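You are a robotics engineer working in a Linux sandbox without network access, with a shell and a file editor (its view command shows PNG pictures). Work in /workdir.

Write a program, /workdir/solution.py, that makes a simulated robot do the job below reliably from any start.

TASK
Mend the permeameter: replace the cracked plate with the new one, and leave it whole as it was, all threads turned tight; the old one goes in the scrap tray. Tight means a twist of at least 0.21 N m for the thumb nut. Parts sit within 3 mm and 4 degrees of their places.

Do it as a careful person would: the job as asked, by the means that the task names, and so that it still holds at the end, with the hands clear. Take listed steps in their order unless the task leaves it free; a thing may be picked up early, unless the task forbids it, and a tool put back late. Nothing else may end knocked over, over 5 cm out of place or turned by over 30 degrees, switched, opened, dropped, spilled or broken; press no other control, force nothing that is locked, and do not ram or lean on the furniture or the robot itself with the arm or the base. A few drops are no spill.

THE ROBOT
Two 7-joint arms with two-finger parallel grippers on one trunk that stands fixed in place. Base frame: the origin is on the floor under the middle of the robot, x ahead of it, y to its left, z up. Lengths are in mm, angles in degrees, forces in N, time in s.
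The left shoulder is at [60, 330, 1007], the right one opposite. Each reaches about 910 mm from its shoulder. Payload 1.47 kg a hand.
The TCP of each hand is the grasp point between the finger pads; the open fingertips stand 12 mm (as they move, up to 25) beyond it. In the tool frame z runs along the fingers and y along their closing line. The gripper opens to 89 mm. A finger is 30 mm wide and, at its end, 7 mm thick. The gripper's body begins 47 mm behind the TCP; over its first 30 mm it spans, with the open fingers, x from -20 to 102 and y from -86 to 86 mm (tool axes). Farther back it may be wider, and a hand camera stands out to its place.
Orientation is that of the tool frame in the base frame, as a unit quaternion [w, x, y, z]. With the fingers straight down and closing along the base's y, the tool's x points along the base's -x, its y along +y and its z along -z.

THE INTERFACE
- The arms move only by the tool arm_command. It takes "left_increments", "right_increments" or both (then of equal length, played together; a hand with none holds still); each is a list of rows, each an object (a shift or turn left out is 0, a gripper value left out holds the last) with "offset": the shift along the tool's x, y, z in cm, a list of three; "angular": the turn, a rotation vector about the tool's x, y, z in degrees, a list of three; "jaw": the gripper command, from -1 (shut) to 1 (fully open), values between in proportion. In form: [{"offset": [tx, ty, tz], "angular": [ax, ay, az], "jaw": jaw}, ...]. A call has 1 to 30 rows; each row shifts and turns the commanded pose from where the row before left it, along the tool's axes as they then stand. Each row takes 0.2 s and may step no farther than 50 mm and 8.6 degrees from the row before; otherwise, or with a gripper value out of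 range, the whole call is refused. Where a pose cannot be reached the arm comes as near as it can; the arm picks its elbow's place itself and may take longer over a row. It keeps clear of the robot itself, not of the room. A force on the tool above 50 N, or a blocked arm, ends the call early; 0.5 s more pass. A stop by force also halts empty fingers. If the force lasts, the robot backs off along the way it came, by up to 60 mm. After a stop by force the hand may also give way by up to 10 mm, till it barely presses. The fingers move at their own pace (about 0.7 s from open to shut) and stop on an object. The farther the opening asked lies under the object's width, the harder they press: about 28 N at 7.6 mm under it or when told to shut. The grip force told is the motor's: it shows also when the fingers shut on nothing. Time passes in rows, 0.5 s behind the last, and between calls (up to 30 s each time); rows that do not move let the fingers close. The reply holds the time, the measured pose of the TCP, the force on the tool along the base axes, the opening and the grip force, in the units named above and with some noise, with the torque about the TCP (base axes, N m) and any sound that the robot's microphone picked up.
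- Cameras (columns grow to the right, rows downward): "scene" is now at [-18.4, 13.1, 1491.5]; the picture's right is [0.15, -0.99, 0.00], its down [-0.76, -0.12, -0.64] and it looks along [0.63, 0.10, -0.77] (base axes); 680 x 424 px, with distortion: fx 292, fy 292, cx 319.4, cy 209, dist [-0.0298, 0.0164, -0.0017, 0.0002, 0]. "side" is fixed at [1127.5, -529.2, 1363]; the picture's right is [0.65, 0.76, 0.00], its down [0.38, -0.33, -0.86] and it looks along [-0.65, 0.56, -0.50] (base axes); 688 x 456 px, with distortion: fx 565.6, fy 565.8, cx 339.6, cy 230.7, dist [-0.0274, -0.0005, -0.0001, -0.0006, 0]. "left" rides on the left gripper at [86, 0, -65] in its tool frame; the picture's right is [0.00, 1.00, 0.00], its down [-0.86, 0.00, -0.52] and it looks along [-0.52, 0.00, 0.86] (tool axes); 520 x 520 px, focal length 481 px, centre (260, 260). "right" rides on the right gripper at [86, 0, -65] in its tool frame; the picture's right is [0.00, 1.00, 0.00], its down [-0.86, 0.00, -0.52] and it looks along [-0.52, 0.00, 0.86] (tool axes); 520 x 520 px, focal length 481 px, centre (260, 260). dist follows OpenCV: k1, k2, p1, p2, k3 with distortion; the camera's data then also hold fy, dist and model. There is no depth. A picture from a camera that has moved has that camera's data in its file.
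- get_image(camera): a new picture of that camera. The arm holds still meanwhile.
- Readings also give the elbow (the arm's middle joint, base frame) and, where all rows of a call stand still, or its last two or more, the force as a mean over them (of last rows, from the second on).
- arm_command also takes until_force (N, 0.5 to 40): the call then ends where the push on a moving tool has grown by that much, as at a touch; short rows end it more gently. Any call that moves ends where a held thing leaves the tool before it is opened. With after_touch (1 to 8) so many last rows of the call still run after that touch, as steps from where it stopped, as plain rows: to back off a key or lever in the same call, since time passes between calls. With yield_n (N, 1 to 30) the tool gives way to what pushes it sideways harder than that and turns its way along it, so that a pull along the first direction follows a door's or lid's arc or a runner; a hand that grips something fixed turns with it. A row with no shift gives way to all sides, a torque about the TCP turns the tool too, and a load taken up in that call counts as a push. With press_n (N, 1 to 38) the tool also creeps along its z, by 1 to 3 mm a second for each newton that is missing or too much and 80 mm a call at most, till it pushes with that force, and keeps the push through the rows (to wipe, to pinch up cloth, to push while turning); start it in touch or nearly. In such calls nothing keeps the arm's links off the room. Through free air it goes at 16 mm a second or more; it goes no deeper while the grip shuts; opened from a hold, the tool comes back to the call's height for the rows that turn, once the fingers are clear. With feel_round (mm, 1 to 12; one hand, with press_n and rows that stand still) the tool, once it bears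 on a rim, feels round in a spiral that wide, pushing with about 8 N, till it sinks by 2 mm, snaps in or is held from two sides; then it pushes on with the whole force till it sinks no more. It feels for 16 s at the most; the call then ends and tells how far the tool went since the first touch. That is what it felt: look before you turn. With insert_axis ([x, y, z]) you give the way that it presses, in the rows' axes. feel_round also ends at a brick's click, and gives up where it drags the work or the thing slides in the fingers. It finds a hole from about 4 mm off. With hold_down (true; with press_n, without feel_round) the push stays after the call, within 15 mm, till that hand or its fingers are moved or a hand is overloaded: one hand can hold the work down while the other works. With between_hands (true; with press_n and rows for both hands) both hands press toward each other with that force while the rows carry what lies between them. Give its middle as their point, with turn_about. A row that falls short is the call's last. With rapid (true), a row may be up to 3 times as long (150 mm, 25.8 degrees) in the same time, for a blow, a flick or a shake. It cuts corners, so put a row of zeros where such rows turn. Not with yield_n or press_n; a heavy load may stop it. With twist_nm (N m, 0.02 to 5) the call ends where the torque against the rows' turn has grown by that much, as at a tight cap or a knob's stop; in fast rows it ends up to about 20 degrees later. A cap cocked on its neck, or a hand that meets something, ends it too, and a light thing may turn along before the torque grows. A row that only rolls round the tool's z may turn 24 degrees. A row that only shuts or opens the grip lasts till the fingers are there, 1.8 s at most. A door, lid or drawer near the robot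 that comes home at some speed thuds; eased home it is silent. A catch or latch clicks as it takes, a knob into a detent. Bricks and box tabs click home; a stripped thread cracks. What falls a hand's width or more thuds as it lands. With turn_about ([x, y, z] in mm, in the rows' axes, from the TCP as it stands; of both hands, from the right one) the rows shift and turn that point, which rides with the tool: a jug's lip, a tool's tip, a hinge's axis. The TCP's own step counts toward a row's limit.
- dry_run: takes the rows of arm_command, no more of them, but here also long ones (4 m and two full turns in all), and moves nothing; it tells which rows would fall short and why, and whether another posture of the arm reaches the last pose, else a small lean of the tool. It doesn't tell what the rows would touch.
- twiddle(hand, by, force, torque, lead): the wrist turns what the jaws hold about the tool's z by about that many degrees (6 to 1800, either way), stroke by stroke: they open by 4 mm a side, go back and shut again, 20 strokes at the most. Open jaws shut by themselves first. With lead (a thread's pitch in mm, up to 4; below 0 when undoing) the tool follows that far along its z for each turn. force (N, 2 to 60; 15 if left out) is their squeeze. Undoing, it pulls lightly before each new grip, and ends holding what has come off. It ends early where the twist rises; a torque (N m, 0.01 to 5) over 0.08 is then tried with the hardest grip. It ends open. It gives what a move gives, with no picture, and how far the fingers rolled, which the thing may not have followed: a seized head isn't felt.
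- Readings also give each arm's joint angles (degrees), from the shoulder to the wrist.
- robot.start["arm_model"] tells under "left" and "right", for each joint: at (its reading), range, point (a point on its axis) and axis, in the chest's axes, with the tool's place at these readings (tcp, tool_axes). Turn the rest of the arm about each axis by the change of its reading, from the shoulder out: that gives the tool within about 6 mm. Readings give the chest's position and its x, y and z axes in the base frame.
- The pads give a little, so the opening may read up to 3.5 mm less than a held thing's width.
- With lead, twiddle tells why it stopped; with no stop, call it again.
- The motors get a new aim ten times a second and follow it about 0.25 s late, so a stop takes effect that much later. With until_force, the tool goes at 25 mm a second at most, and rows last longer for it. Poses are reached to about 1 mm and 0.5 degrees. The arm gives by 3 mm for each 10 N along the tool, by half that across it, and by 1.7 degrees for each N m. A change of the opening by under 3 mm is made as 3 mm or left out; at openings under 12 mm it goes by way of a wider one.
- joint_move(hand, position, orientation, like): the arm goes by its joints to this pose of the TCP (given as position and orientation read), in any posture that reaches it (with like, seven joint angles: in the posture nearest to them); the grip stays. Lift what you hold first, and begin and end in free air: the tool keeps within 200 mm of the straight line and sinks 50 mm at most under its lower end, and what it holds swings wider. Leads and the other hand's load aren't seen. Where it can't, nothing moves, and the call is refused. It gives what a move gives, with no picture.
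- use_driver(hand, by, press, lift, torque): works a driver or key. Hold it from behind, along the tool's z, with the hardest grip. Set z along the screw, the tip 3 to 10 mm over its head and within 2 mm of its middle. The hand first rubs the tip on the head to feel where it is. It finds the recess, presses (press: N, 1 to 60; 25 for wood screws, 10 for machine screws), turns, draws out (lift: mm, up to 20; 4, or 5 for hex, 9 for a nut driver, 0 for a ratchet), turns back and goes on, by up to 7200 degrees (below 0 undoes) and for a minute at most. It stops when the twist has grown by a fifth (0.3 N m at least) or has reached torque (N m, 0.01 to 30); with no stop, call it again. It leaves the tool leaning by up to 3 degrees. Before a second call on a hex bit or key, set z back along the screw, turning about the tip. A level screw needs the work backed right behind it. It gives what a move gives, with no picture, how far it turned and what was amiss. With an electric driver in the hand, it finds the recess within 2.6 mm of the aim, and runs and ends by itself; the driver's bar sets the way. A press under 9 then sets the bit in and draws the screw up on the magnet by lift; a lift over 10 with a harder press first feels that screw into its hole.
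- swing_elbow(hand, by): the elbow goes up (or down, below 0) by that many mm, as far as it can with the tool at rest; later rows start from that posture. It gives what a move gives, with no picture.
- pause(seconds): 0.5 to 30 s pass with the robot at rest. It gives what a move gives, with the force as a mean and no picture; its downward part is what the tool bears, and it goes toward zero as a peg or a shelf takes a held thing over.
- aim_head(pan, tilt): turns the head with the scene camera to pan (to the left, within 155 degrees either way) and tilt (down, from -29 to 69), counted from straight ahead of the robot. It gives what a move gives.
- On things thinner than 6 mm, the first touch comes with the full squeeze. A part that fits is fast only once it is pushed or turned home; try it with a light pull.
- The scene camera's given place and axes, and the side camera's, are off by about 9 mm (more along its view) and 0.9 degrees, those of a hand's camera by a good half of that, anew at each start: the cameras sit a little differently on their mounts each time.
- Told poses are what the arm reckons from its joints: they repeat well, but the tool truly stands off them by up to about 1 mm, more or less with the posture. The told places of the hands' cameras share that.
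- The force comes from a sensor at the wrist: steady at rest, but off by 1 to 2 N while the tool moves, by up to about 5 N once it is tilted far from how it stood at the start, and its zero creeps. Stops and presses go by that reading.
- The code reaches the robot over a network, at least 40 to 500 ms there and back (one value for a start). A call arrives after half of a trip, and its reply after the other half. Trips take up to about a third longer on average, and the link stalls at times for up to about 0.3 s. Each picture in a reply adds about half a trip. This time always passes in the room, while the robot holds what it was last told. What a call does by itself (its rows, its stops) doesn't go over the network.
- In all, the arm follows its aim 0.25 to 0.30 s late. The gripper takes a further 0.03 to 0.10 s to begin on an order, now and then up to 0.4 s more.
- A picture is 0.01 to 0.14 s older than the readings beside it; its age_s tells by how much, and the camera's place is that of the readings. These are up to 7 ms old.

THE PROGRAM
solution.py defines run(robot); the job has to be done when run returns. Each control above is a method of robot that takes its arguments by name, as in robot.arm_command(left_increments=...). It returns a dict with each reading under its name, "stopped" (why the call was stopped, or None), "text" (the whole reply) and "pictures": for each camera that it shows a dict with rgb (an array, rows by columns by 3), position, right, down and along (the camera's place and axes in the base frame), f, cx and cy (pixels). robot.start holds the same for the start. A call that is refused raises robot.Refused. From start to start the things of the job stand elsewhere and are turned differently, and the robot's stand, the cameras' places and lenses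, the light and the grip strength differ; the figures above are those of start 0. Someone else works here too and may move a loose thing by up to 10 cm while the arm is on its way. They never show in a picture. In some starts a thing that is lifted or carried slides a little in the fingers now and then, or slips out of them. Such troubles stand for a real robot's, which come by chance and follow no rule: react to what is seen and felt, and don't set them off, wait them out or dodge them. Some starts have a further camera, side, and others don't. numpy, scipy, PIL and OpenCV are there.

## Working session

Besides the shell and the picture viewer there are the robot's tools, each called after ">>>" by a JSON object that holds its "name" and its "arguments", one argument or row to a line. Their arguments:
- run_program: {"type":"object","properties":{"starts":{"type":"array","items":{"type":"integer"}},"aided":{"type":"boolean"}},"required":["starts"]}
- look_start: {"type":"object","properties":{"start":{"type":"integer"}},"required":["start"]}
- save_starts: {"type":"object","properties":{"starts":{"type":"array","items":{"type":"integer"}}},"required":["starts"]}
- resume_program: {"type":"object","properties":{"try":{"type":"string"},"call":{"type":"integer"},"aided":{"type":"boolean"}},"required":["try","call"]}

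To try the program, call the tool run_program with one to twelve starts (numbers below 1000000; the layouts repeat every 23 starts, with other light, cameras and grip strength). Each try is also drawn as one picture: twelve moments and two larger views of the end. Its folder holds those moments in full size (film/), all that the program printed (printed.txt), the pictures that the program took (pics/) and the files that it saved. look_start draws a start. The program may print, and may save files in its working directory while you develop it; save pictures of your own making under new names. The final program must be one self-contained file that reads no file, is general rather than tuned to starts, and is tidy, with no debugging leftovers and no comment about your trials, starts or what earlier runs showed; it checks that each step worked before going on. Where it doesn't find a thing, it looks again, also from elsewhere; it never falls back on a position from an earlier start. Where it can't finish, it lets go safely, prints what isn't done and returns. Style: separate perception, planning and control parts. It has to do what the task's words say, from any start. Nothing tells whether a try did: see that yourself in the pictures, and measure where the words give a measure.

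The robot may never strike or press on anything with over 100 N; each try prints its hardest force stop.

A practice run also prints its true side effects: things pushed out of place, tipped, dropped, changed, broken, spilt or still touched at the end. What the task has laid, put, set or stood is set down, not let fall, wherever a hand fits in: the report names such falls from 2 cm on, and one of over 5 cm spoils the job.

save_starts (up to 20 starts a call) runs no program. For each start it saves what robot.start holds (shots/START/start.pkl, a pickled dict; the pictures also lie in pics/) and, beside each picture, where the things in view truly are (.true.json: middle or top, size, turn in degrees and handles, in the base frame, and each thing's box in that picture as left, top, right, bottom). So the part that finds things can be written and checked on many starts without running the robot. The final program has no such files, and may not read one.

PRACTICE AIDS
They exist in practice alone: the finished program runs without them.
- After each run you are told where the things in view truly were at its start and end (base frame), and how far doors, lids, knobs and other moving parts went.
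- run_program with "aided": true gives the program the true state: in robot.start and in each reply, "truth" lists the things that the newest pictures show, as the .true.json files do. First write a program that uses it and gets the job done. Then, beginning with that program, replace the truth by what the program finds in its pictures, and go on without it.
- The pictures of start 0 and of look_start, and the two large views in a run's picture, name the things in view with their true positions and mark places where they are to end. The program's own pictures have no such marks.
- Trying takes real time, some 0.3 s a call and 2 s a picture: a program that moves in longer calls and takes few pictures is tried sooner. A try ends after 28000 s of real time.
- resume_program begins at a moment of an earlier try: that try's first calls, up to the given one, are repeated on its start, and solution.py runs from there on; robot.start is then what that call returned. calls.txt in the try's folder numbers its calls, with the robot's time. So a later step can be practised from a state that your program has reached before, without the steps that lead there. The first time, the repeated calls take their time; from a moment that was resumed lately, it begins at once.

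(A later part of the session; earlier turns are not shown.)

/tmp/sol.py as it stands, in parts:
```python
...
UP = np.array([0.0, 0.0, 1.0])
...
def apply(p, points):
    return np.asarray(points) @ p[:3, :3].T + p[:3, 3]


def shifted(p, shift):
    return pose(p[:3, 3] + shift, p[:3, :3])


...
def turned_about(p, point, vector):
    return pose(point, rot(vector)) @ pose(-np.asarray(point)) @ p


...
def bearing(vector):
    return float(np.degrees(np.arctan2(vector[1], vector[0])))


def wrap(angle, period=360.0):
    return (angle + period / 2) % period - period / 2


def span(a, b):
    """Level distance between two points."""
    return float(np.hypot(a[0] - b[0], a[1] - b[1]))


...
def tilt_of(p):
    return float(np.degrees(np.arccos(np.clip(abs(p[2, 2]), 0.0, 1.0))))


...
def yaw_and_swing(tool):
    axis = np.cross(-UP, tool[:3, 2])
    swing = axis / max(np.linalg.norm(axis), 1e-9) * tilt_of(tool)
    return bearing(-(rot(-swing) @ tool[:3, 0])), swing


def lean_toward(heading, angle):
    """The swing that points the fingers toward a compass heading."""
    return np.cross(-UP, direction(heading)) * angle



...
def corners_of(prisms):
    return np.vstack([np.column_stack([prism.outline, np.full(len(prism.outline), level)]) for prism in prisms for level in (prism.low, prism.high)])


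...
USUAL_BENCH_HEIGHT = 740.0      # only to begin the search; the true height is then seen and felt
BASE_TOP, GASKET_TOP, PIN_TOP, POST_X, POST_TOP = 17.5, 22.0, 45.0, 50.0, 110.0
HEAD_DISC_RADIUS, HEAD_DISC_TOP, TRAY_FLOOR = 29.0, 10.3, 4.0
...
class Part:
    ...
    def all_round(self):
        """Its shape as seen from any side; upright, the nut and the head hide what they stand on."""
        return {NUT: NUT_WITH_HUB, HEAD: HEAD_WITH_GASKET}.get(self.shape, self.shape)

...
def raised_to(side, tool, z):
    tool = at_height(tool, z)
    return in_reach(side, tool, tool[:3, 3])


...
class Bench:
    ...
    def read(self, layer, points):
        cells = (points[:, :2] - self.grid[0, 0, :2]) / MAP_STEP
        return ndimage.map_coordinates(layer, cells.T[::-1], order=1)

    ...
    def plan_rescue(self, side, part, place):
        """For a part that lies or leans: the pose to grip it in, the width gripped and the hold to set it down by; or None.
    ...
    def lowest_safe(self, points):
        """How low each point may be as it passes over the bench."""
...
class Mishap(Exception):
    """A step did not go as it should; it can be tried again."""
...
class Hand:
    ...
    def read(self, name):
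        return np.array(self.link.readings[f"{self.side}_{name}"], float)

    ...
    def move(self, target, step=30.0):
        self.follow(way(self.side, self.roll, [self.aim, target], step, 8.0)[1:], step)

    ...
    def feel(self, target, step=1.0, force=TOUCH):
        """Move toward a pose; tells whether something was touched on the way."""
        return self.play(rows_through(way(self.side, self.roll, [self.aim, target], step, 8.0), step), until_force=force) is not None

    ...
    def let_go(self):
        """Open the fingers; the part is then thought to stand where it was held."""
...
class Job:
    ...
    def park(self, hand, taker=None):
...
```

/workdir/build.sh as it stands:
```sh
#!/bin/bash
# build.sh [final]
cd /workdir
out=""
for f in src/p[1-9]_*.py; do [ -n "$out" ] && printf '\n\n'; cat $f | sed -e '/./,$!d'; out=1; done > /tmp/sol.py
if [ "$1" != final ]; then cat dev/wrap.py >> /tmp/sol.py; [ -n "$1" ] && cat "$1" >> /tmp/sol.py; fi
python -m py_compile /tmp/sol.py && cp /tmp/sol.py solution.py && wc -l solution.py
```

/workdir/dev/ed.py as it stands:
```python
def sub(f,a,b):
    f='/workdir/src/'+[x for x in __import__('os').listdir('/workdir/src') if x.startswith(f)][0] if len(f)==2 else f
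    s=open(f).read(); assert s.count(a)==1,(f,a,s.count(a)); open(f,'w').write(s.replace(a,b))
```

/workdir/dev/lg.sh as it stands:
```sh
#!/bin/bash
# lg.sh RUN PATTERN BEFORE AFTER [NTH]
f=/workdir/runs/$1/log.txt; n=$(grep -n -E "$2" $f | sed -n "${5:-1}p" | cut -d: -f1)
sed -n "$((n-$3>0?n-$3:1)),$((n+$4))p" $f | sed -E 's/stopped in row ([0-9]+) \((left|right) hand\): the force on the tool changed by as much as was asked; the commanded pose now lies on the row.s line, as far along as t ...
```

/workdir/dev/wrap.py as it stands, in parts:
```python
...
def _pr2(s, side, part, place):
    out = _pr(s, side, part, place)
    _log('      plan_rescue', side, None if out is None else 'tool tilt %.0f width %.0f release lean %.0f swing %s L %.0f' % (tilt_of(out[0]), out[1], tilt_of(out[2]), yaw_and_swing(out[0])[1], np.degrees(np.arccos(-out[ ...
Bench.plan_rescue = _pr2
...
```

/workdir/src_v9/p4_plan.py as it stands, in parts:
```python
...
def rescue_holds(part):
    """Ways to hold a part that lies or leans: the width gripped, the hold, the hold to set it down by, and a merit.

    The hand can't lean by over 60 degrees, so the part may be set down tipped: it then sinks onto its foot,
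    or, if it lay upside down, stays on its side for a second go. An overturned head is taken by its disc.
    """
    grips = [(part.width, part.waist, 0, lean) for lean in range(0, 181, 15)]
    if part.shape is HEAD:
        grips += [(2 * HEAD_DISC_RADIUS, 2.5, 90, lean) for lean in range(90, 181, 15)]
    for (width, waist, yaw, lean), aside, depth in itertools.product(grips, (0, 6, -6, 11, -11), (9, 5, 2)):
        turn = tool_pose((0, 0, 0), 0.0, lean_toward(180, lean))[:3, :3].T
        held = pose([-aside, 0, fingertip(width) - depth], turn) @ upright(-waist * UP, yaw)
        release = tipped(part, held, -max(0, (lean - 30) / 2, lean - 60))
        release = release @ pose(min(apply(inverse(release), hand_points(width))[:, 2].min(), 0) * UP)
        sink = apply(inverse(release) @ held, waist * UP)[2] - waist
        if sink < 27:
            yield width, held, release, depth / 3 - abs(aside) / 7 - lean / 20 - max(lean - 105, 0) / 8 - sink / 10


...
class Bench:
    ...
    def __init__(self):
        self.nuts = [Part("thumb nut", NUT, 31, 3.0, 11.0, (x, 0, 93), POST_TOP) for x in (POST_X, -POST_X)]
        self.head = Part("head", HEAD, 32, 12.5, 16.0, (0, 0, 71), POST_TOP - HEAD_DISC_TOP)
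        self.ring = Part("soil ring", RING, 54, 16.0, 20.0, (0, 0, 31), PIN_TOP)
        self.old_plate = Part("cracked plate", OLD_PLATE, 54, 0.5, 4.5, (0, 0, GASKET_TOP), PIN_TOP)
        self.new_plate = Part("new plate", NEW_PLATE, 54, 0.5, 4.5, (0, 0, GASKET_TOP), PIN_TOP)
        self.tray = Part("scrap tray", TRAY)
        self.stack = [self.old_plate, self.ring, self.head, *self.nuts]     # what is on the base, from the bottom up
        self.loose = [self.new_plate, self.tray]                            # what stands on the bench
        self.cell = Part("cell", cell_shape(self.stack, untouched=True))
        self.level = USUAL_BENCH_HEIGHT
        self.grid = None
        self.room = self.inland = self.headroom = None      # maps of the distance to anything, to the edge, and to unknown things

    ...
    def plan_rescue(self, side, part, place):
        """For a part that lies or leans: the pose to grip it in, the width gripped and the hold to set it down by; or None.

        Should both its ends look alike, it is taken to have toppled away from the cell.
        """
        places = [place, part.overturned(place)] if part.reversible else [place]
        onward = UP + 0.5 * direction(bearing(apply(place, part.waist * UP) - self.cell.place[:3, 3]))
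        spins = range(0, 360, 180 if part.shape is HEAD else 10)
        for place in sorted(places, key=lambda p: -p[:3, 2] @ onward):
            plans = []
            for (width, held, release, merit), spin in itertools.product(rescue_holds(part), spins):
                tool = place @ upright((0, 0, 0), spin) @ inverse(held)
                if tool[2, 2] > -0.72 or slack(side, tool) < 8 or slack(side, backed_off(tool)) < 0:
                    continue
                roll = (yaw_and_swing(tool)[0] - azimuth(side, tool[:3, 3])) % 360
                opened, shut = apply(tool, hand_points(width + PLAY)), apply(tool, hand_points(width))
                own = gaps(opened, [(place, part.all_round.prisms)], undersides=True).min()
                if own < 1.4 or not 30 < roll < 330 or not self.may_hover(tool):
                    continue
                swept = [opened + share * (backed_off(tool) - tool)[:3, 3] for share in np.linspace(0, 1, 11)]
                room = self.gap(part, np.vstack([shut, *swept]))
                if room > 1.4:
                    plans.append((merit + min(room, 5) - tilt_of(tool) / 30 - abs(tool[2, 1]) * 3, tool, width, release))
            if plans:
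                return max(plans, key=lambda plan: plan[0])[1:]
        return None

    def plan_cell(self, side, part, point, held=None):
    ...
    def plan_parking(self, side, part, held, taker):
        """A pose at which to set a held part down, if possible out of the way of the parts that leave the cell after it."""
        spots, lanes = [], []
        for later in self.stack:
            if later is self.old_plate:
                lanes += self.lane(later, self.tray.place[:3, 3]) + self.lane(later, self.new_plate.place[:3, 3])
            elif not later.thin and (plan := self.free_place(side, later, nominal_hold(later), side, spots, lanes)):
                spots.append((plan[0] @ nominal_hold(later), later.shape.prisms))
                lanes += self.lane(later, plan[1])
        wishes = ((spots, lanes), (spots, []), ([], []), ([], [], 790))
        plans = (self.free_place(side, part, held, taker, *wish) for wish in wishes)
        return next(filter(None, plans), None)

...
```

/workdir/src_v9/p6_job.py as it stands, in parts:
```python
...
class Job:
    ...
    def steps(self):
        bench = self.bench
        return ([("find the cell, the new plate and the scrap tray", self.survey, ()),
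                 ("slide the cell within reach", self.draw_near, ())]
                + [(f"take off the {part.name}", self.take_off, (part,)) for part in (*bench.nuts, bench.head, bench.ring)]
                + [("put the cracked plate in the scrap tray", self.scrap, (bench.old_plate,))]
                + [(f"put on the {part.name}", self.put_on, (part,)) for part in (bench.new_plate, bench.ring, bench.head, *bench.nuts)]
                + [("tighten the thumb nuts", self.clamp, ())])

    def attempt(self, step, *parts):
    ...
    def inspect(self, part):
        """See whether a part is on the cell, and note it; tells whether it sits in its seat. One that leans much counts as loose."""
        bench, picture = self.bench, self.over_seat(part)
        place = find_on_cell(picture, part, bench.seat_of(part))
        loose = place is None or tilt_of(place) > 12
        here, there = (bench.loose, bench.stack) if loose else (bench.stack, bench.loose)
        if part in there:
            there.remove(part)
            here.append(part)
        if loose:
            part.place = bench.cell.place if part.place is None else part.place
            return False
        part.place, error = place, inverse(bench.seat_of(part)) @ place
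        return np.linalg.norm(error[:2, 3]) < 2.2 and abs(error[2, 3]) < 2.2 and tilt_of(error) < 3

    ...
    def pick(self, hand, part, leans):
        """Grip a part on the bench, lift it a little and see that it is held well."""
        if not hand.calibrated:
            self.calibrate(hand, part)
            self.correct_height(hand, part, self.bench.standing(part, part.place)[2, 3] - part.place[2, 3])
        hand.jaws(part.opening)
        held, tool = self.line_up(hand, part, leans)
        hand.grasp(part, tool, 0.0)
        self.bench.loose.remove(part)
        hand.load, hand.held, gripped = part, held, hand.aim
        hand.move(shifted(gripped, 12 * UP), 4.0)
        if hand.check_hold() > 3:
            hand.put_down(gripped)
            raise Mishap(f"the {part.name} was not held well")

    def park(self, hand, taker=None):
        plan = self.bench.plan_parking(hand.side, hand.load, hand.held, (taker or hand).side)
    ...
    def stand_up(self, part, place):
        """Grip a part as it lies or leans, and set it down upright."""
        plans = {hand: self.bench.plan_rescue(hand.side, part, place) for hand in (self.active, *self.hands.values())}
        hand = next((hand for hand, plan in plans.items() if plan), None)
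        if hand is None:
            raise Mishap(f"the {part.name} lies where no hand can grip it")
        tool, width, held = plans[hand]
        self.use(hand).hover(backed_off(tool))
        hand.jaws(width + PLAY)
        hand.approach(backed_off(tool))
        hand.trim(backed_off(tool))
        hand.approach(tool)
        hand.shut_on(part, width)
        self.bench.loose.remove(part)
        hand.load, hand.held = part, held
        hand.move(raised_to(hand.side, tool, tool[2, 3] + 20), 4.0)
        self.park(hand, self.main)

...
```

```bash
cd /workdir; cp -r src src_v9b; grep -h "find_on_cell.*cell head" runs/03[24]_*/log.txt | sed -E 's/.*tilt ([0-9.]+) sup.*/\1/' | sort -n | uniq -c | tail -3
cat > /tmp/e.py <<'EOF'
exec(open('/workdir/dev/ed.py').read())
sub('p4', "depth / 3 - abs(aside) / 7 - lean / 20 - max(lean - 105, 0) / 8 - sink / 10",
          "depth / 3 - abs(aside) / 7 - lean / 20 - max(lean - 105, 0) / 8 - 8 * (lean > 150) - sink / 10")
sub('p4', '''        """For a part that lies or leans: the pose to grip it in, the width gripped and the hold to set it down by; or None.

        Should both its ends look alike, it is taken to have toppled away from the cell.
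        """
''', '''        """For a part that lies or leans: a merit, the pose to grip it in, the width gripped and the hold to set it down by; or None.

        Should both its ends look alike, it is taken to have toppled away from the cell.
        """
        place = shifted(place, max(self.level - apply(place, corners_of(part.all_round.prisms))[:, 2].min(), 0) * UP)
''')
sub('p4', '''                if room > 1.4:
                    plans.append((merit + min(room, 5) - tilt_of(tool) / 30 - abs(tool[2, 1]) * 3, tool, width, release))
            if plans:
                return max(plans, key=lambda plan: plan[0])[1:]
        return None
''', '''                repeats = sum(np.allclose(tool, earlier, rtol=0, atol=[0.2, 0.2, 0.2, 15]) for earlier in self.rescues)
                if room > 1.4:
                    plans.append((merit + min(room, 5) - tilt_of(tool) / 30 - abs(tool[2, 1]) * 3 - 5 * repeats, tool, width, release))
            if plans:
                return max(plans, key=lambda plan: plan[0])
        return None

    def plan_lift(self, side, part, place, tool):
        """Poses that take a gripped part up from where it lies. A head that is cocked on the posts has to be levelled first."""
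        if part is self.head and span(place[:3, 3], self.cell.place[:3, 3]) < 10:
            higher_hole = max(apply(place, [[x, 0, HEAD_DISC_TOP] for x in (-POST_X, POST_X)]), key=lambda point: point[2])
            swing = lean_toward(bearing(place[:3, 2]), tilt_of(place))
            tool, place = turned_about(tool, higher_hole, swing), turned_about(place, higher_hole, swing)
        corners = apply(place, corners_of(part.shape.prisms))
        return tool, raised_to(side, tool, tool[2, 3] + max(np.max(self.lowest_safe(corners) - corners[:, 2]), 20))
''')
sub('p4', '''        self.level = USUAL_BENCH_HEIGHT
''', '''        self.rescues = []                                                   # the poses in which fallen parts were reached for
        self.level = USUAL_BENCH_HEIGHT
''')
sub('p4', '''        wishes = ((spots, lanes), (spots, []), ([], []), ([], [], 790))
''', '''        farthest = 620 if tilt_of(held) > 45 else 700       # a part that is set down tipped may have to be gripped from any side
        wishes = ((spots, lanes, farthest), (spots, [], farthest), ([], [], farthest), ([], [], 790))
''')
sub('p6', '''        plans = {hand: self.bench.plan_rescue(hand.side, part, place) for hand in (self.active, *self.hands.values())}
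        hand = next((hand for hand, plan in plans.items() if plan), None)
        if hand is None:
            raise Mishap(f"the {part.name} lies where no hand can grip it")
        tool, width, held = plans[hand]
''', '''        bench = self.bench
        plans = {hand: plan for hand in self.hands.values() if (plan := bench.plan_rescue(hand.side, part, place))}
        if not plans:
            raise Mishap(f"the {part.name} lies where no hand can grip it")
        hand = max(plans, key=lambda hand: plans[hand][0] + 4 * (hand is self.active))
        _, tool, width, held = plans[hand]
        bench.rescues.append(tool)
''')
sub('p6', '''        self.bench.loose.remove(part)
        hand.load, hand.held = part, held
        hand.move(raised_to(hand.side, tool, tool[2, 3] + 20), 4.0)
        self.park(hand, self.main)
''', '''        bench.loose.remove(part)
        hand.load, hand.held = part, held
        if any(hand.feel(higher, 2.0, 10.0) for higher in bench.plan_lift(hand.side, part, place, tool)):
            hand.feel(tool, 2.0, 10.0)
            hand.let_go()
            raise Mishap(f"the {part.name} is caught on something")
        self.park(hand, self.main)
''')
sub('p6', '''        loose = place is None or tilt_of(place) > 12
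''', '''        loose = place is None or tilt_of(place) > (6 if part is bench.head else 12)
''')
sub('/workdir/dev/wrap.py', "tilt_of(out[0]), out[1], tilt_of(out[2]), yaw_and_swing(out[0])[1], np.degrees(np.arccos(-out[0][:3, 2] @ place[:3, 2]))))", "tilt_of(out[1]), out[2], tilt_of(out[3]), yaw_and_swing(out[1])[1], np.degrees(np.arccos(np.clip(-out[1][:3, 2] @ place[:3, 2], -1, 1)))) + ' merit %.1f' % out[0])")
EOF
python /tmp/e.py && python dev/g2.py 035_start14:165 035_start14:209 035_start17:216 035_start21:117 035_start21:163 035_start21:207 035_start21:253 035_start13:118 035_start13:160 035_start22:166 035_start12:161; grep -n "plan_rescue', side" dev/wrap.py
```

```text
     48 0.0
035_start14:165 head tilt 154 [682.9 187.1 778.9] low 0.3
    left tilt 13 L 150 w 58 aside -6.0 depth 5.0 slack 74 (np.float64(-10.998936496356672),)
    right None
035_start14:209 head tilt 128 [746.9 125.8 768.1] low -0.5
    left tilt 7 L 135 w 58 aside -10.9 depth 4.5 slack 33 (np.float64(-8.303056671250475),)
    right None
035_start17:216 head tilt 155 [608.  178.1 780.3] low 0.1
    left tilt 25 L 180 w 58 aside -6.0 depth 9.0 slack 50 (np.float64(-23.148861705288976),)
    right tilt 37 L 120 w 58 aside -11.0 depth 5.0 slack 60 (np.float64(-6.719170522663639),)
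035_start21:117 thumb nut tilt 90 [661.1 104.1 752.9] low -1.5
    left tilt 21 L 90 w 31 aside 0.0 depth 0.6 slack 118 (np.float64(-1.4163927419679512),)
    right tilt 21 L 90 w 31 aside 0.0 depth 0.6 slack 73 (np.float64(-1.4163927419679512),)
035_start21:163 thumb nut tilt 178 [518.8 132.8 754.6] low -0.7
    left tilt 32 L 150 w 31 aside -11.4 depth 1.4 slack 81 (np.float64(-14.465697192353032),)
    right tilt 28 L 150 w 31 aside -11.3 depth 1.4 slack 97 (np.float64(-14.170143694760835),)
035_start21:207 thumb nut tilt 179 [592.7 401.7 754.9] low -0.2
    left tilt 31 L 150 w 31 aside -11.1 depth 1.8 slack 46 (np.float64(-14.610166505946866),)
    right None
035_start21:253 thumb nut tilt 179 [600.  402.4 754.3] low -0.7
    left tilt 31 L 150 w 31 aside -11.3 depth 1.4 slack 41 (np.float64(-14.667756847856634),)
    right None
035_start13:118 thumb nut tilt 178 [699.1  61.4 755.9] low -0.5
    left tilt 2 L 180 w 31 aside -0.0 depth 1.5 slack 23 (np.float64(-23.075456787965688),)
    right None
035_start13:160 thumb nut tilt 178 [672.4 429.5 755.9] low -0.5
    left tilt 28 L 150 w 31 aside -11.2 depth 1.6 slack 183 (np.float64(-14.6090056660692),)
    right None
035_start22:166 head tilt 128 [827.8 239.8 767.9] low -0.2
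    left None
    right None
035_start12:161 head tilt 13 [650.8 212.7 831.2] low 85.8
    left tilt 13 L 0 w 32 aside -0.0 depth 5.0 slack 170 (np.float64(5.7685494925981695),)
    right tilt 26 L 15 w 32 aside 6.0 depth 2.0 slack 27 (np.float64(2.734748332162165),)
94:    _log('      plan_rescue', side, None if out is None else 'tool tilt %.0f width %.0f release lean %.0f swing %s L %.0f' % (tilt_of(out[1]), out[2], tilt_of(out[3]), yaw_and_swing(out[1])[1], np.degrees(np.arccos(np.clip(-out[1][:3, 2] @ place[:3, 2], -1, 1)))) + ' merit %.1f' % out[0]); return out
```

```bash
cd /workdir; ./build.sh dev/e19.py
```

```text
2021 solution.py
```

>>> {"name": "run_program", "arguments": {
  "starts": [12,13,14,17,21,35,36,37,40,41,44,58],
  "aided": true
}}

```text
start 12: the program ran to its end; ended at 1099 s after 382 calls; force stops 0; side effects: none; picture: runs/036_start12/film.png
truly, at the start (base frame, mm): cell base middle [645.0, 203.0, 795.0], turned -125.0 degrees; new plate middle [759.0, 1.0, 744.0], turned 113.0 degrees; brass soil ring middle [650.0, 212.0, 791.0], turned -125.0 degrees; cell head middle [650.0, 212.0, 832.0], turned -125.0 degrees; thumb nut middle [679.0, 253.0, 841.0], turned -125.0 degrees; thumb nut middle [622.0, 170.0, 841.0], turned -125.0 degrees; cracked plate middle [650.0, 211.0, 766.0], turned -125.0 degrees; scrap top [760.0, -170.0, 744.0], turned -90.0 degrees
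truly, at the end (base frame, mm): cell base middle [644.0, 203.0, 795.0], turned -124.0 degrees; new plate middle [759.0, 1.0, 744.0], turned 113.0 degrees; brass soil ring middle [556.0, 100.0, 760.0], turned 62.0 degrees; cell head middle [634.0, 355.0, 761.0], turned -177.0 degrees; thumb nut middle [674.0, 67.0, 748.0], turned 176.0 degrees; thumb nut middle [572.0, 205.0, 748.0], turned -15.0 degrees; cracked plate middle [758.0, -172.0, 748.0], turned -121.0 degrees; scrap top [760.0, -170.0, 744.0], turned -90.0 degrees
DROP thumb nut 69 [([-49, 60, 9], 0)]
542s   dropped on purpose
DROP cell head 32 [([0, -1, 93], 0)]
635s   dropped on purpose
DROP brass soil ring 34 [([5, 105, 28], 90)]
706s   dropped on purpose
750s   the soil ring has fallen over
DROP cracked plate 44 [([-21, -77, 5], 0)]
905s   dropped on purpose
tilts []
calls 382 sim 1099.2 real 1071

start 13: the program ran to its end; ended at 811 s after 295 calls; force stops 0; side effects: none; picture: runs/036_start13/film.png
truly, at the start (base frame, mm): cell base middle [662.0, 151.0, 795.0], turned -101.0 degrees; new plate middle [605.0, -35.0, 744.0], turned -70.0 degrees; brass soil ring middle [664.0, 161.0, 791.0], turned -101.0 degrees; cell head middle [664.0, 161.0, 832.0], turned -101.0 degrees; thumb nut middle [674.0, 210.0, 841.0], turned -101.0 degrees; thumb nut middle [654.0, 112.0, 841.0], turned -101.0 degrees; cracked plate middle [664.0, 161.0, 766.0], turned -101.0 degrees; scrap top [760.0, -170.0, 744.0], turned -90.0 degrees
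truly, at the end (base frame, mm): cell base middle [662.0, 151.0, 795.0], turned -101.0 degrees; new plate middle [605.0, -35.0, 744.0], turned -70.0 degrees; brass soil ring middle [664.0, 160.0, 791.0], turned -102.0 degrees; cell head middle [538.0, 208.0, 755.0], turned -121.0 degrees; thumb nut middle [547.0, 127.0, 748.0], turned 126.0 degrees; thumb nut middle [723.0, 86.0, 748.0], turned -30.0 degrees; cracked plate middle [664.0, 161.0, 766.0], turned -101.0 degrees; scrap top [760.0, -170.0, 744.0], turned -90.0 degrees
DROP thumb nut 84 [([-62, -73, 9], 0)]
486s   dropped on purpose
DROP cell head 56 [([21, 133, 16], 129)]
562s   dropped on purpose
596s   the head has fallen over
596s   the head lies where no hand can grip it
645s   the head has fallen over
645s   the head lies where no hand can grip it
693s   the head has fallen over
693s   the head lies where no hand can grip it
742s   the head has fallen over
742s   the head lies where no hand can grip it
791s   the head has fallen over
791s   the head lies where no hand can grip it
791s Not done take off the head
tilts [('cell ', 129)]
calls 295 sim 810.7 real 972

start 14: the program ran to its end; ended at 991 s after 394 calls; force stops 0; side effects: wj cell nut1 on the floor; picture: runs/036_start14/film.png
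truly, at the start (base frame, mm): cell base middle [621.0, 198.0, 795.0], turned -125.0 degrees; new plate middle [806.0, 264.0, 744.0], turned 171.0 degrees; brass soil ring middle [627.0, 206.0, 791.0], turned -125.0 degrees; cell head middle [627.0, 206.0, 832.0], turned -125.0 degrees; thumb nut middle [656.0, 247.0, 841.0], turned -125.0 degrees; thumb nut middle [598.0, 165.0, 841.0], turned -125.0 degrees; cracked plate middle [627.0, 206.0, 766.0], turned -125.0 degrees; scrap top [661.0, -59.0, 744.0], turned 133.0 degrees; scrap tray middle [661.0, -59.0, 754.0], turned 133.0 degrees
truly, at the end (base frame, mm): cell base middle [622.0, 198.0, 795.0], turned -125.0 degrees; new plate middle [806.0, 264.0, 744.0], turned 171.0 degrees; brass soil ring middle [540.0, 102.0, 760.0], turned 160.0 degrees; cell head middle [732.0, 151.0, 761.0], turned -135.0 degrees; thumb nut middle [547.0, 430.0, 748.0], turned 172.0 degrees; thumb nut middle [-129.0, 1063.0, 15.0], turned 52.0 degrees; cracked plate middle [660.0, -60.0, 748.0], turned -93.0 degrees; scrap top [661.0, -59.0, 744.0], turned 133.0 degrees
DROP thumb nut 108 [([-6, 95, 8], 0)]
506s   dropped on purpose
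DROP cell head 32 [([-2, 1, 92], 0)]
580s   dropped on purpose
DROP brass soil ring 44 [([-5, 95, 27], 90)]
636s   dropped on purpose
670s   the soil ring has fallen over
710s   a pose was out of reach
DROP cracked plate 59 [([-1, -64, 15], 24)]
808s   dropped on purpose
843s   the cracked plate has fallen over
tilts [('thumb', 90)]
calls 394 sim 990.5 real 1054

start 17: the program ran to its end; ended at 2002 s after 893 calls; force stops 0; side effects: wj cell nut1 on the floor; picture: runs/036_start17/film.png
truly, at the start (base frame, mm): cell base middle [663.0, 169.0, 795.0], turned -100.0 degrees; new plate middle [552.0, 24.0, 744.0], turned -60.0 degrees; brass soil ring middle [665.0, 178.0, 791.0], turned -100.0 degrees; cell head middle [665.0, 178.0, 832.0], turned -100.0 degrees; thumb nut middle [673.0, 228.0, 841.0], turned -100.0 degrees; thumb nut middle [656.0, 129.0, 841.0], turned -100.0 degrees; cracked plate middle [665.0, 178.0, 766.0], turned -100.0 degrees; scrap top [760.0, -120.0, 744.0], turned -90.0 degrees
truly, at the end (base frame, mm): cell base middle [663.0, 168.0, 795.0], turned -100.0 degrees; new plate middle [552.0, 24.0, 744.0], turned -60.0 degrees; brass soil ring middle [576.0, 290.0, 760.0], turned -80.0 degrees; cell head middle [650.0, 466.0, 761.0], turned -7.0 degrees; thumb nut middle [689.0, 26.0, 748.0], turned -126.0 degrees; thumb nut middle [-271.0, 424.0, 15.0], turned 149.0 degrees; cracked plate middle [760.0, -120.0, 748.0], turned -51.0 degrees; scrap top [760.0, -120.0, 744.0], turned -90.0 degrees
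DROP thumb nut 84 [([80, 965, -726], 90)]
479s   dropped on purpose
1031s   the thumb nut is nowhere to be seen
1575s   the thumb nut is nowhere to be seen
DROP cell head 31 [([0, 0, 91], 0)]
1743s   dropped on purpose
DROP brass soil ring 51 [([28, 140, 19], 0)]
1803s   dropped on purpose
DROP cracked plate 49 [([1, 2, 25], 0)]
1877s   dropped on purpose
tilts [('thumb', 90)]
calls 893 sim 2002.5 real 1967

start 21: the program ran to its end; ended at 972 s after 380 calls; force stops 0; side effects: none; picture: runs/036_start21/film.png
truly, at the start (base frame, mm): cell base middle [689.0, 173.0, 795.0], turned -42.0 degrees; new plate middle [558.0, -102.0, 744.0], turned -107.0 degrees; brass soil ring middle [681.0, 180.0, 791.0], turned -42.0 degrees; cell head middle [681.0, 180.0, 832.0], turned -42.0 degrees; thumb nut middle [644.0, 214.0, 841.0], turned -42.0 degrees; thumb nut middle [718.0, 146.0, 841.0], turned -42.0 degrees; cracked plate middle [681.0, 180.0, 766.0], turned -42.0 degrees; scrap top [760.0, -170.0, 744.0], turned -90.0 degrees
truly, at the end (base frame, mm): cell base middle [655.0, 130.0, 795.0], turned 14.0 degrees; new plate middle [558.0, -102.0, 744.0], turned -107.0 degrees; brass soil ring middle [641.0, 309.0, 760.0], turned 0.0 degrees; cell head middle [540.0, 111.0, 761.0], turned -87.0 degrees; thumb nut middle [554.0, 340.0, 748.0], turned -119.0 degrees; thumb nut middle [654.0, 67.0, 748.0], turned -34.0 degrees; cracked plate middle [762.0, -172.0, 748.0], turned -40.0 degrees; scrap top [760.0, -170.0, 744.0], turned -90.0 degrees
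DROP thumb nut 70 [([-54, 99, 10], 0)]
476s   dropped on purpose
DROP cell head 60 [([0, -82, 17], 129)]
552s   dropped on purpose
576s   the head has fallen over
620s   the head slipped out of the fingers
650s   the head has fallen over
DROP brass soil ring 41 [([-1, 0, 53], 0)]
784s   dropped on purpose
DROP cracked plate 32 [([0, 0, 28], 0)]
853s   dropped on purpose
tilts []
calls 380 sim 972.3 real 1057

start 35: the program ran to its end; ended at 1113 s after 446 calls; force stops 0; side effects: none; picture: runs/036_start35/film.png
truly, at the start (base frame, mm): cell base middle [645.0, 203.0, 795.0], turned -125.0 degrees; new plate middle [759.0, 1.0, 744.0], turned 113.0 degrees; brass soil ring middle [650.0, 212.0, 791.0], turned -125.0 degrees; cell head middle [650.0, 212.0, 832.0], turned -125.0 degrees; thumb nut middle [679.0, 253.0, 841.0], turned -125.0 degrees; thumb nut middle [622.0, 170.0, 841.0], turned -125.0 degrees; cracked plate middle [650.0, 211.0, 766.0], turned -125.0 degrees; scrap top [760.0, -170.0, 744.0], turned -90.0 degrees
truly, at the end (base frame, mm): cell base middle [645.0, 203.0, 795.0], turned -124.0 degrees; new plate middle [759.0, 1.0, 744.0], turned 113.0 degrees; brass soil ring middle [555.0, 285.0, 760.0], turned -79.0 degrees; cell head middle [578.0, -44.0, 761.0], turned -136.0 degrees; thumb nut middle [684.0, 75.0, 748.0], turned 178.0 degrees; thumb nut middle [568.0, 202.0, 748.0], turned -11.0 degrees; cracked plate middle [761.0, -170.0, 748.0], turned -57.0 degrees; scrap top [760.0, -170.0, 744.0], turned -90.0 degrees
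DROP thumb nut 71 [([-55, 62, 9], 0)]
508s   dropped on purpose
DROP cell head 34 [([-1, -1, 93], 0)]
586s   dropped on purpose
DROP brass soil ring 47 [([-5, 73, 29], 21)]
649s   dropped on purpose
683s   the soil ring has fallen over
DROP cracked plate 48 [([3, -7, 38], 24)]
812s   dropped on purpose
847s   the cracked plate has fallen over
972s   there is no room to put the cracked plate down
tilts []
calls 446 sim 1112.6 real 1137

start 36: the program ran to its end; ended at 1072 s after 363 calls; force stops 0; side effects: none; picture: runs/036_start36/film.png
truly, at the start (base frame, mm): cell base middle [662.0, 151.0, 795.0], turned -101.0 degrees; new plate middle [605.0, -35.0, 744.0], turned -70.0 degrees; brass soil ring middle [664.0, 161.0, 791.0], turned -101.0 degrees; cell head middle [664.0, 161.0, 832.0], turned -101.0 degrees; thumb nut middle [674.0, 210.0, 841.0], turned -101.0 degrees; thumb nut middle [654.0, 112.0, 841.0], turned -101.0 degrees; cracked plate middle [664.0, 161.0, 766.0], turned -101.0 degrees; scrap top [760.0, -170.0, 744.0], turned -90.0 degrees
truly, at the end (base frame, mm): cell base middle [662.0, 151.0, 795.0], turned -101.0 degrees; new plate middle [605.0, -35.0, 744.0], turned -70.0 degrees; brass soil ring middle [528.0, 374.0, 760.0], turned -140.0 degrees; cell head middle [552.0, -160.0, 761.0], turned -104.0 degrees; thumb nut middle [546.0, 184.0, 748.0], turned 155.0 degrees; thumb nut middle [571.0, 49.0, 748.0], turned -49.0 degrees; cracked plate middle [762.0, -170.0, 748.0], turned -57.0 degrees; scrap top [760.0, -170.0, 744.0], turned -90.0 degrees
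DROP thumb nut 71 [([-129, 70, 9], 0)]
532s   dropped on purpose
DROP cell head 42 [([-1, 0, 93], 0)]
633s   dropped on purpose
DROP brass soil ring 51 [([9, -109, 28], 90)]
713s   dropped on purpose
760s   the soil ring has fallen over
DROP cracked plate 62 [([-3, 0, 27], 0)]
917s   dropped on purpose
tilts []
calls 363 sim 1071.8 real 1061

start 37: the program ran to its end; ended at 2261 s after 1024 calls; force stops 0; side effects: wj core on the floor; picture: runs/036_start37/film.png
truly, at the start (base frame, mm): cell base middle [621.0, 198.0, 795.0], turned -125.0 degrees; new plate middle [806.0, 264.0, 744.0], turned 171.0 degrees; brass soil ring middle [627.0, 207.0, 791.0], turned -125.0 degrees; cell head middle [627.0, 207.0, 832.0], turned -125.0 degrees; thumb nut middle [656.0, 247.0, 841.0], turned -125.0 degrees; thumb nut middle [598.0, 166.0, 841.0], turned -125.0 degrees; cracked plate middle [627.0, 207.0, 766.0], turned -125.0 degrees; scrap top [661.0, -59.0, 744.0], turned 133.0 degrees; scrap tray middle [661.0, -59.0, 754.0], turned 133.0 degrees
truly, at the end (base frame, mm): cell base middle [622.0, 198.0, 795.0], turned -125.0 degrees; new plate middle [806.0, 264.0, 744.0], turned 171.0 degrees; brass soil ring middle [-28.0, -2312.0, 27.0], turned 80.0 degrees; cell head middle [539.0, 470.0, 761.0], turned -104.0 degrees; thumb nut middle [738.0, 391.0, 748.0], turned 178.0 degrees; thumb nut middle [637.0, 502.0, 748.0], turned 1.0 degrees; cracked plate middle [627.0, 205.0, 766.0], turned -125.0 degrees; scrap top [661.0, -59.0, 744.0], turned 133.0 degrees
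DROP thumb nut 88 [([-104, 82, 9], 180)]
538s   dropped on purpose
582s   the thumb nut has fallen over
DROP cell head 41 [([1, 0, 93], 0)]
741s   dropped on purpose
DROP brass soil ring 37 [([-1920, -656, -712], 90)]
813s   dropped on purpose
1096s   the soil ring is nowhere to be seen
1388s   the soil ring is nowhere to be seen
1679s   the soil ring is nowhere to be seen
1971s   the soil ring is nowhere to be seen
2252s   the soil ring is nowhere to be seen
2252s Not done take off the soil ring
tilts [('brass', 90)]
calls 1024 sim 2261.3 real 1860

start 40: the program ran to its end; ended at 955 s after 342 calls; force stops 0; side effects: none; picture: runs/036_start40/film.png
truly, at the start (base frame, mm): cell base middle [663.0, 168.0, 795.0], turned -100.0 degrees; new plate middle [552.0, 24.0, 744.0], turned -60.0 degrees; brass soil ring middle [665.0, 178.0, 791.0], turned -100.0 degrees; cell head middle [665.0, 178.0, 832.0], turned -100.0 degrees; thumb nut middle [673.0, 227.0, 841.0], turned -100.0 degrees; thumb nut middle [656.0, 129.0, 841.0], turned -100.0 degrees; cracked plate middle [665.0, 178.0, 766.0], turned -100.0 degrees; scrap top [760.0, -120.0, 744.0], turned -90.0 degrees
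truly, at the end (base frame, mm): cell base middle [663.0, 168.0, 795.0], turned -100.0 degrees; new plate middle [549.0, 12.0, 744.0], turned -64.0 degrees; brass soil ring middle [582.0, 483.0, 760.0], turned 17.0 degrees; cell head middle [745.0, 475.0, 761.0], turned -28.0 degrees; thumb nut middle [689.0, 26.0, 748.0], turned -126.0 degrees; thumb nut middle [558.0, 84.0, 748.0], turned 34.0 degrees; cracked plate middle [761.0, -120.0, 748.0], turned -88.0 degrees; scrap top [760.0, -120.0, 744.0], turned -90.0 degrees
DROP thumb nut 83 [([-112, 89, 9], 0)]
483s   dropped on purpose
DROP cell head 49 [([0, 64, 32], 30)]
562s   dropped on purpose
599s   the head has fallen over
DROP brass soil ring 35 [([-1, 7, 60], 21)]
736s   dropped on purpose
DROP cracked plate 48 [([-1, 0, 27], 0)]
821s   dropped on purpose
tilts []
calls 342 sim 954.5 real 1036

start 41: the program ran to its end; ended at 1178 s after 460 calls; force stops 0; side effects: none; picture: runs/036_start41/film.png
truly, at the start (base frame, mm): cell base middle [736.0, 129.0, 795.0], turned -103.0 degrees; new plate middle [534.0, -155.0, 744.0], turned -50.0 degrees; brass soil ring middle [739.0, 139.0, 791.0], turned -103.0 degrees; cell head middle [739.0, 139.0, 832.0], turned -103.0 degrees; thumb nut middle [750.0, 188.0, 841.0], turned -103.0 degrees; thumb nut middle [727.0, 91.0, 841.0], turned -103.0 degrees; cracked plate middle [739.0, 139.0, 766.0], turned -103.0 degrees; scrap top [698.0, -149.0, 744.0], turned 29.0 degrees
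truly, at the end (base frame, mm): cell base middle [736.0, 129.0, 795.0], turned -104.0 degrees; new plate middle [534.0, -155.0, 744.0], turned -50.0 degrees; brass soil ring middle [625.0, 371.0, 760.0], turned 12.0 degrees; cell head middle [539.0, 186.0, 761.0], turned 80.0 degrees; thumb nut middle [580.0, 123.0, 748.0], turned 100.0 degrees; thumb nut middle [553.0, 359.0, 748.0], turned -107.0 degrees; cracked plate middle [698.0, -151.0, 748.0], turned 175.0 degrees; scrap top [698.0, -149.0, 744.0], turned 29.0 degrees
DROP thumb nut 75 []
516s   dropped on purpose
558s   the thumb nut has fallen over
DROP cell head 59 [([8, 94, 16], 129)]
698s   dropped on purpose
734s   the head has fallen over
DROP brass soil ring 61 [([0, 0, 52], 0)]
881s   dropped on purpose
DROP cracked plate 49 [([-2, 67, 15], 22)]
960s   dropped on purpose
997s   the cracked plate has fallen over
tilts []
calls 460 sim 1177.7 real 1203

start 44: the program ran to its end; ended at 913 s after 346 calls; force stops 0; side effects: none; picture: runs/036_start44/film.png
truly, at the start (base frame, mm): cell base middle [689.0, 174.0, 795.0], turned -42.0 degrees; new plate middle [558.0, -102.0, 744.0], turned -106.0 degrees; brass soil ring middle [681.0, 180.0, 791.0], turned -42.0 degrees; cell head middle [681.0, 180.0, 832.0], turned -42.0 degrees; thumb nut middle [644.0, 214.0, 841.0], turned -42.0 degrees; thumb nut middle [718.0, 147.0, 841.0], turned -42.0 degrees; cracked plate middle [681.0, 180.0, 766.0], turned -42.0 degrees; scrap top [760.0, -170.0, 744.0], turned -90.0 degrees; scrap tray middle [760.0, -170.0, 754.0], turned -90.0 degrees
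truly, at the end (base frame, mm): cell base middle [688.0, 174.0, 795.0], turned -42.0 degrees; new plate middle [558.0, -102.0, 744.0], turned -106.0 degrees; brass soil ring middle [546.0, 346.0, 760.0], turned 22.0 degrees; cell head middle [658.0, 453.0, 761.0], turned 12.0 degrees; thumb nut middle [546.0, 164.0, 748.0], turned 80.0 degrees; thumb nut middle [808.0, 133.0, 748.0], turned -162.0 degrees; cracked plate middle [762.0, -170.0, 748.0], turned -51.0 degrees; scrap top [760.0, -170.0, 744.0], turned -90.0 degrees
DROP thumb nut 92 [([-126, -50, 9], 0)]
485s   dropped on purpose
DROP cell head 32 [([0, 0, 93], 0)]
539s   dropped on purpose
DROP brass soil ring 35 [([2, -18, 64], 42)]
601s   dropped on purpose
627s   the soil ring slipped out of the fingers
659s   the soil ring has fallen over
DROP cracked plate 48 [([1, 0, 27], 0)]
785s   dropped on purpose
tilts []
calls 346 sim 912.6 real 999

start 58: the program ran to its end; ended at 1512 s after 571 calls; force stops 0; side effects: none; picture: runs/036_start58/film.png
truly, at the start (base frame, mm): cell base middle [645.0, 203.0, 795.0], turned -125.0 degrees; new plate middle [759.0, 1.0, 744.0], turned 113.0 degrees; brass soil ring middle [650.0, 212.0, 791.0], turned -125.0 degrees; cell head middle [650.0, 212.0, 832.0], turned -125.0 degrees; thumb nut middle [679.0, 253.0, 841.0], turned -125.0 degrees; thumb nut middle [622.0, 170.0, 841.0], turned -125.0 degrees; cracked plate middle [650.0, 211.0, 766.0], turned -125.0 degrees; scrap top [760.0, -170.0, 744.0], turned -90.0 degrees
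truly, at the end (base frame, mm): cell base middle [645.0, 203.0, 795.0], turned -124.0 degrees; new plate middle [759.0, 1.0, 744.0], turned 113.0 degrees; brass soil ring middle [576.0, 270.0, 760.0], turned -176.0 degrees; cell head middle [552.0, 443.0, 761.0], turned 63.0 degrees; thumb nut middle [674.0, 68.0, 748.0], turned 176.0 degrees; thumb nut middle [567.0, 93.0, 748.0], turned -74.0 degrees; cracked plate middle [762.0, -170.0, 748.0], turned 145.0 degrees; scrap top [760.0, -170.0, 744.0], turned -90.0 degrees
DROP thumb nut 40 []
536s   dropped on purpose
687s   the thumb nut has fallen over
798s   the thumb nut has fallen over
DROP cell head 46 [([15, 119, 16], 129)]
938s   dropped on purpose
979s   the head has fallen over
DROP brass soil ring 45 [([6, 93, 21], 0)]
1126s   dropped on purpose
DROP cracked plate 56 [([-5, -30, 35], 28)]
1220s   dropped on purpose
1262s   the cracked plate has fallen over
tilts []
calls 571 sim 1511.5 real 1433
```

```bash
cd /workdir; W=190 dev/lg.sh 036_start21 "576s   the head has fallen" 8 26 1; echo; W=190 dev/lg.sh 036_start14 "670s   the soil ring has fallen" 1 34 1
```

```text
154 572s l 16rows p[722.3 155.2 911.7] F[ 0.8 -0.7 0.4] Mz 0.01 w 44.4 g 0 J 18,57,2,-53 [follow<move<hover<views]
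157 576s l 9rows p[725.7 190.9 909.8] F[ 0.1 -0.5 0. ] Mz 0.00 w 44.4 g 0 J 3,49,17,-121 [follow<move<hover<views]
 find_fallen #159 (5 pictures, 31 s): cell head at [735.5 239.3 753.4] tilt 129 ERR [-0.5 -0.7 -1.6] ttilt 129
##### 576s the head has fallen over
 plan_rescue left tool tilt 9 width 58 release lean 60 swing [-5.3 7. 0. ] L 120 merit -5.5
 plan_rescue right None
160 586s l 6rows p[ 725.9 191.7 1028.7] F[ 0.4 -0.7 -0.3] Mz 0.00 w 44.4 g 0 J 5,48,17,-122 [follow<move<lift_clear<unwind]
161 591s l joint_move {'position': [613.3336762055145, 243.84988231644212, 1098.37605360358], 'like': [8.849497028083418, 25.0, 0.0, 60.0, 0.0, 95.0, 58.292989602044315], 'orientation': [0.0
162 593s l 8rows p[726.9 225.6 910.6] F[ 0.5 -0.9 1.1] Mz -0.02 w 44.4 g 0 J 8,56,-3,55 [follow<move<hover<stand_up]
163 594s l jaw p[726.7 225.6 909.5] F[ 0.4 -0.5 0.2] Mz -0.01 w 70.5 g 0 J 8,56,-3,55 [jaws<stand_up<retrieve<recover]
164 599s l 20rows u5.0 p[727.7 225.2 833.1] F[ 0.9 -0.7 0.6] Mz -0.03 w 70.5 g 0 J 8,59,-3,54 [feel<approach<stand_up<retrieve]
165 600s l idle p[727.5 225.1 833. ] F[ 0.8 -0.7 0.4] Mz -0.03 w 70.5 g 0 J 8,59,-3,54 [trim<stand_up<retrieve<recover]
166 600s l 1rows p[727.6 226.1 832.8] F[ 0.7 -0.6 0.1] Mz -0.02 w 70.5 g 0 J 8,59,-3,54 [follow<move<trim<stand_up]
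167 601s l idle p[727.5 226. 833. ] F[ 0.6 -0.5 0.2] Mz -0.02 w 70.5 g 0 J 8,59,-3,54 [trim<stand_up<retrieve<recover]
168 604s l 13rows u5.0 p[721.5 220.7 785.1] F[ 0.5 -0.5 0.5] Mz -0.01 w 70.5 g 0 J 9,59,-3,53 [feel<approach<stand_up<retrieve]
169 605s l jaw p[721.2 220.9 784.7] F[ 0.8 -0.2 0.9] Mz -0.01 w 57.9 g 28 J 9,59,-3,53 [jaws<shut_on<stand_up<retrieve]
170 606s l 1rows u10.0 p[721.3 220.9 784.7] F[ 0.6 -0.2 1.7] Mz -0.02 w 57.9 g 28 J 9,59,-3,53 [feel<stand_up<retrieve<recover]
171 610s l 18rows u10.0 p[721.1 221.2 820.9] F[ 0.8 -0.6 -1.7] Mz -0.03 w 57.9 g 28 J 9,56,-3,53 [feel<stand_up<retrieve<recover]
172 619s l 25rows p[656.6 428.5 816.6] F[ 0.1 -0.4 0.5] Mz 0.02 w 42.3 g 0 J -51,47,34,-94 stopped in row 21 (left hand): the held thing left the tool [follow<carry<park<stand_up]
173 620s l jaw p[656.8 428. 816.8] F[ 0. -0.3 0.5] Mz 0.02 w 70.5 g 0 J -51,47,34,-94 [jaws<let_go<follow<carry]
##### 620s the head slipped out of the fingers
174 622s l 5rows p[656.4 429.1 910.6] F[ 0.3 -0.5 0.6] Mz 0.00 w 70.5 g 0 J -53,38,36,-88 [follow<move<rise<recover]
175 625s l 10rows p[736.7 425.1 969.4] F[ 0.7 -0.8 0. ] Mz 0.00 w 70.5 g 0 J -11,52,7,2 [follow<move<hover<views]
178 628s l 8rows p[ 720.6 326.2 1021.1] F[ 0.4 -0.8 -0.2] Mz 0.00 w 70.5 g 0 J -7,44,16,-48 [follow<move<hover<views]
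181 632s l 16rows p[ 694.6 516.2 1021.1] F[ 0.7 -1.1 0. ] Mz 0.00 w 70.5 g 0 J -14,44,-5,50 [follow<move<hover<views]

 find_fallen #211 (8 pictures, 16 s): brass soil ring at [547. 257.3 766.9] tilt 90 ERR [-0. 0.3 -0.1] ttilt 90
##### 670s the soil ring has fallen over
 plan_rescue left tool tilt 36 width 54 release lean 45 swing [ -2. -35.5 0. ] L 60 merit 0.5
 plan_rescue right tool tilt 18 width 54 release lean 53 swing [ -0.3 -18. 0. ] L 75 merit 2.2
212 678s l 6rows p[ 597.2 223.4 1028.8] F[0.7 0.6 0.6] Mz 0.00 w 67.3 g 0 J -10,15,24,-121 [follow<move<lift_clear<unwind]
213 684s l joint_move {'position': [612.1135388568553, 236.34830374755722, 1099.5390546519106], 'like': [9.627104838658045, 25.0, 0.0, 60.0, 0.0, 95.0, 120.0], 'orientation': [0.0, 0.5709077
214 686s l 8rows p[517.7 253.2 910.5] F[1.4 0. 0.5] Mz -0.01 w 67.3 g 0 J -1,-10,6,176 [follow<move<hover<stand_up]
215 687s l jaw p[518. 253.4 910.4] F[1.5 0. 0.6] Mz -0.02 w 67.3 g 0 J -1,-10,6,175 [jaws<stand_up<retrieve<recover]
216 692s l 22rows u5.0 p[516.7 252.6 822.8] F[ 1.3 -0.2 0.5] Mz 0.00 w 67.3 g 0 J -122,-12,131,164 [feel<approach<stand_up<retrieve]
217 693s l idle p[516.6 252.6 823.1] F[1.3 0. 0.4] Mz -0.02 w 67.3 g 0 J -122,-12,131,164 [trim<stand_up<retrieve<recover]
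218 694s l 1rows p[516.7 252.5 824.2] F[ 1.3 -0.1 0.3] Mz 0.00 w 67.3 g 0 J -122,-12,131,163 [follow<move<trim<stand_up]
219 695s l idle p[516.6 252.4 824.1] F[1.3 0. 0.5] Mz -0.02 w 67.3 g 0 J -122,-12,131,164 [trim<stand_up<retrieve<recover]
220 698s l 13rows u5.0 p[545.2 251. 783.3] F[1.4 0. 0.6] Mz 0.00 w 67.3 g 0 J -140,-23,147,170 [feel<approach<stand_up<retrieve]
221 699s l jaw p[545.3 251.2 783.4] F[0.8 0.1 1.3] Mz 0.01 w 53.2 g 28 J -140,-23,147,170 [jaws<shut_on<stand_up<retrieve]
222 700s l 1rows u10.0 p[545.3 251.2 783.4] F[ 1.6 -0.1 1.6] Mz -0.02 w 53.2 g 28 J -140,-23,147,170 [feel<stand_up<retrieve<recover]
223 704s l 18rows u10.0 p[545. 251.5 818.5] F[ 1.4 -0.2 -1.9] Mz 0.00 w 53.2 g 28 J -136,-15,143,166 [feel<stand_up<retrieve<recover]
224 710s l 30rows p[603.9 286.4 819.4] F[ 1.4 -0.5 -1.5] Mz -0.01 w 53.2 g 28 J -176,-25,165,176 JOINTS [-176.5, -24.7, 164.8, 124.0, -87.6, -21.3, 176.5] ce: 0.0 right_joint angles: [1.1, -
##### 710s a pose was out of reach
225 711s l 11rows p[603.2 286.8 826.9] F[ 1.1 -0.1 -1.4] Mz -0.03 w 53.2 g 28 J -176,-24,165,176 JOINTS [-176.5, -23.5, 164.7, 124.6, -87.7, -21.3, 176.4] ce: 0.2 right_joint angles: [1.1, -
226 712s l 5rows p[601.8 286.8 834.6] F[ 1.4 -0.2 -1.7] Mz -0.03 w 53.2 g 28 J -176,-22,164,176 JOINTS [-176.3, -22.2, 164.4, 125.5, -87.4, -21.3, 175.9] right_joint angles: [1.1, -37.1, -13
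 find_in_hand #228: brass soil ring at [615.2 276.4 816.8] yaw -146.8 tilt 76.4 sup 0.99/306 pur 1.00 ERR [ 4.2 -17.6] z 34.8 ttilt 76 held [-6.3 0.1 23.7] change [ 5. 0.1 -4.8]
229 722s l 21rows p[522.3 97.6 798.4] F[ 1.8 0. -1.4] Mz 0.04 w 53.2 g 28 J -67,-70,108,104 [follow<carry<park<recover]
230 724s l 8rows u5.0 p[521.8 97.9 767.8] F[ 1.6 -0.2 -1.4] Mz 0.08 w 53.2 g 28 J -69,-74,112,107 [feel<touch_down<put_down<park]
231 726s l 26rows u3.5 p[522.3 98.2 764.3] F[ 1.3 -0.2 0.8] Mz 0.06 w 53.2 g 28 J -69,-75,112,107 TOUCH 7 [feel<touch_down<put_down<park]
233 728s l jaw p[522.3 98.2 764.3] F[1.4 0.1 0.6] Mz 0.03 w 66.3 g 0 J -69,-75,112,107 [jaws<let_go<put_down<park]
234 730s l 7rows p[480.2 87.5 788.4] F[ 1.7 -0.1 0.5] Mz 0.06 w 66.3 g 0 J -59,-69,106,121 [follow<move<put_down<park]
235 732s l 7rows p[479.9 87.5 910.5] F[ 1.5 -0.4 0.6] Mz 0.10 w 66.3 g 0 J -47,-49,86,108 [follow<move<rise<put_down]
236 734s l 6rows p[ 480.1 87.6 1030.3] F[ 1.4 -0.1 0.7] Mz 0.06 w 66.3 g 0 J -26,-38,62,90 [follow<move<lift_clear<unwind]
237 736s l joint_move {'position': [565.8702456391478, 89.80155167655994, 1099.5390546519106], 'like': [25.39940804902792, 25.0, 0.0, 60.0, 0.0, 95.0, 0.0], 'orientation': [0.0, 0.9755356796
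238 738s l 5rows p[611.6 68.2 988.1] F[ 0.6 0.8 -0.5] Mz 0.00 w 66.3 g 0 J 25,28,0,0 [follow<move<hover<views]
241 741s l 8rows p[ 548.7 -8. 1039.1] F[0.5 0.6 0. ] Mz 0.00 w 66.3 g 0 J 26,25,12,-48 [follow<move<hover<views]
```

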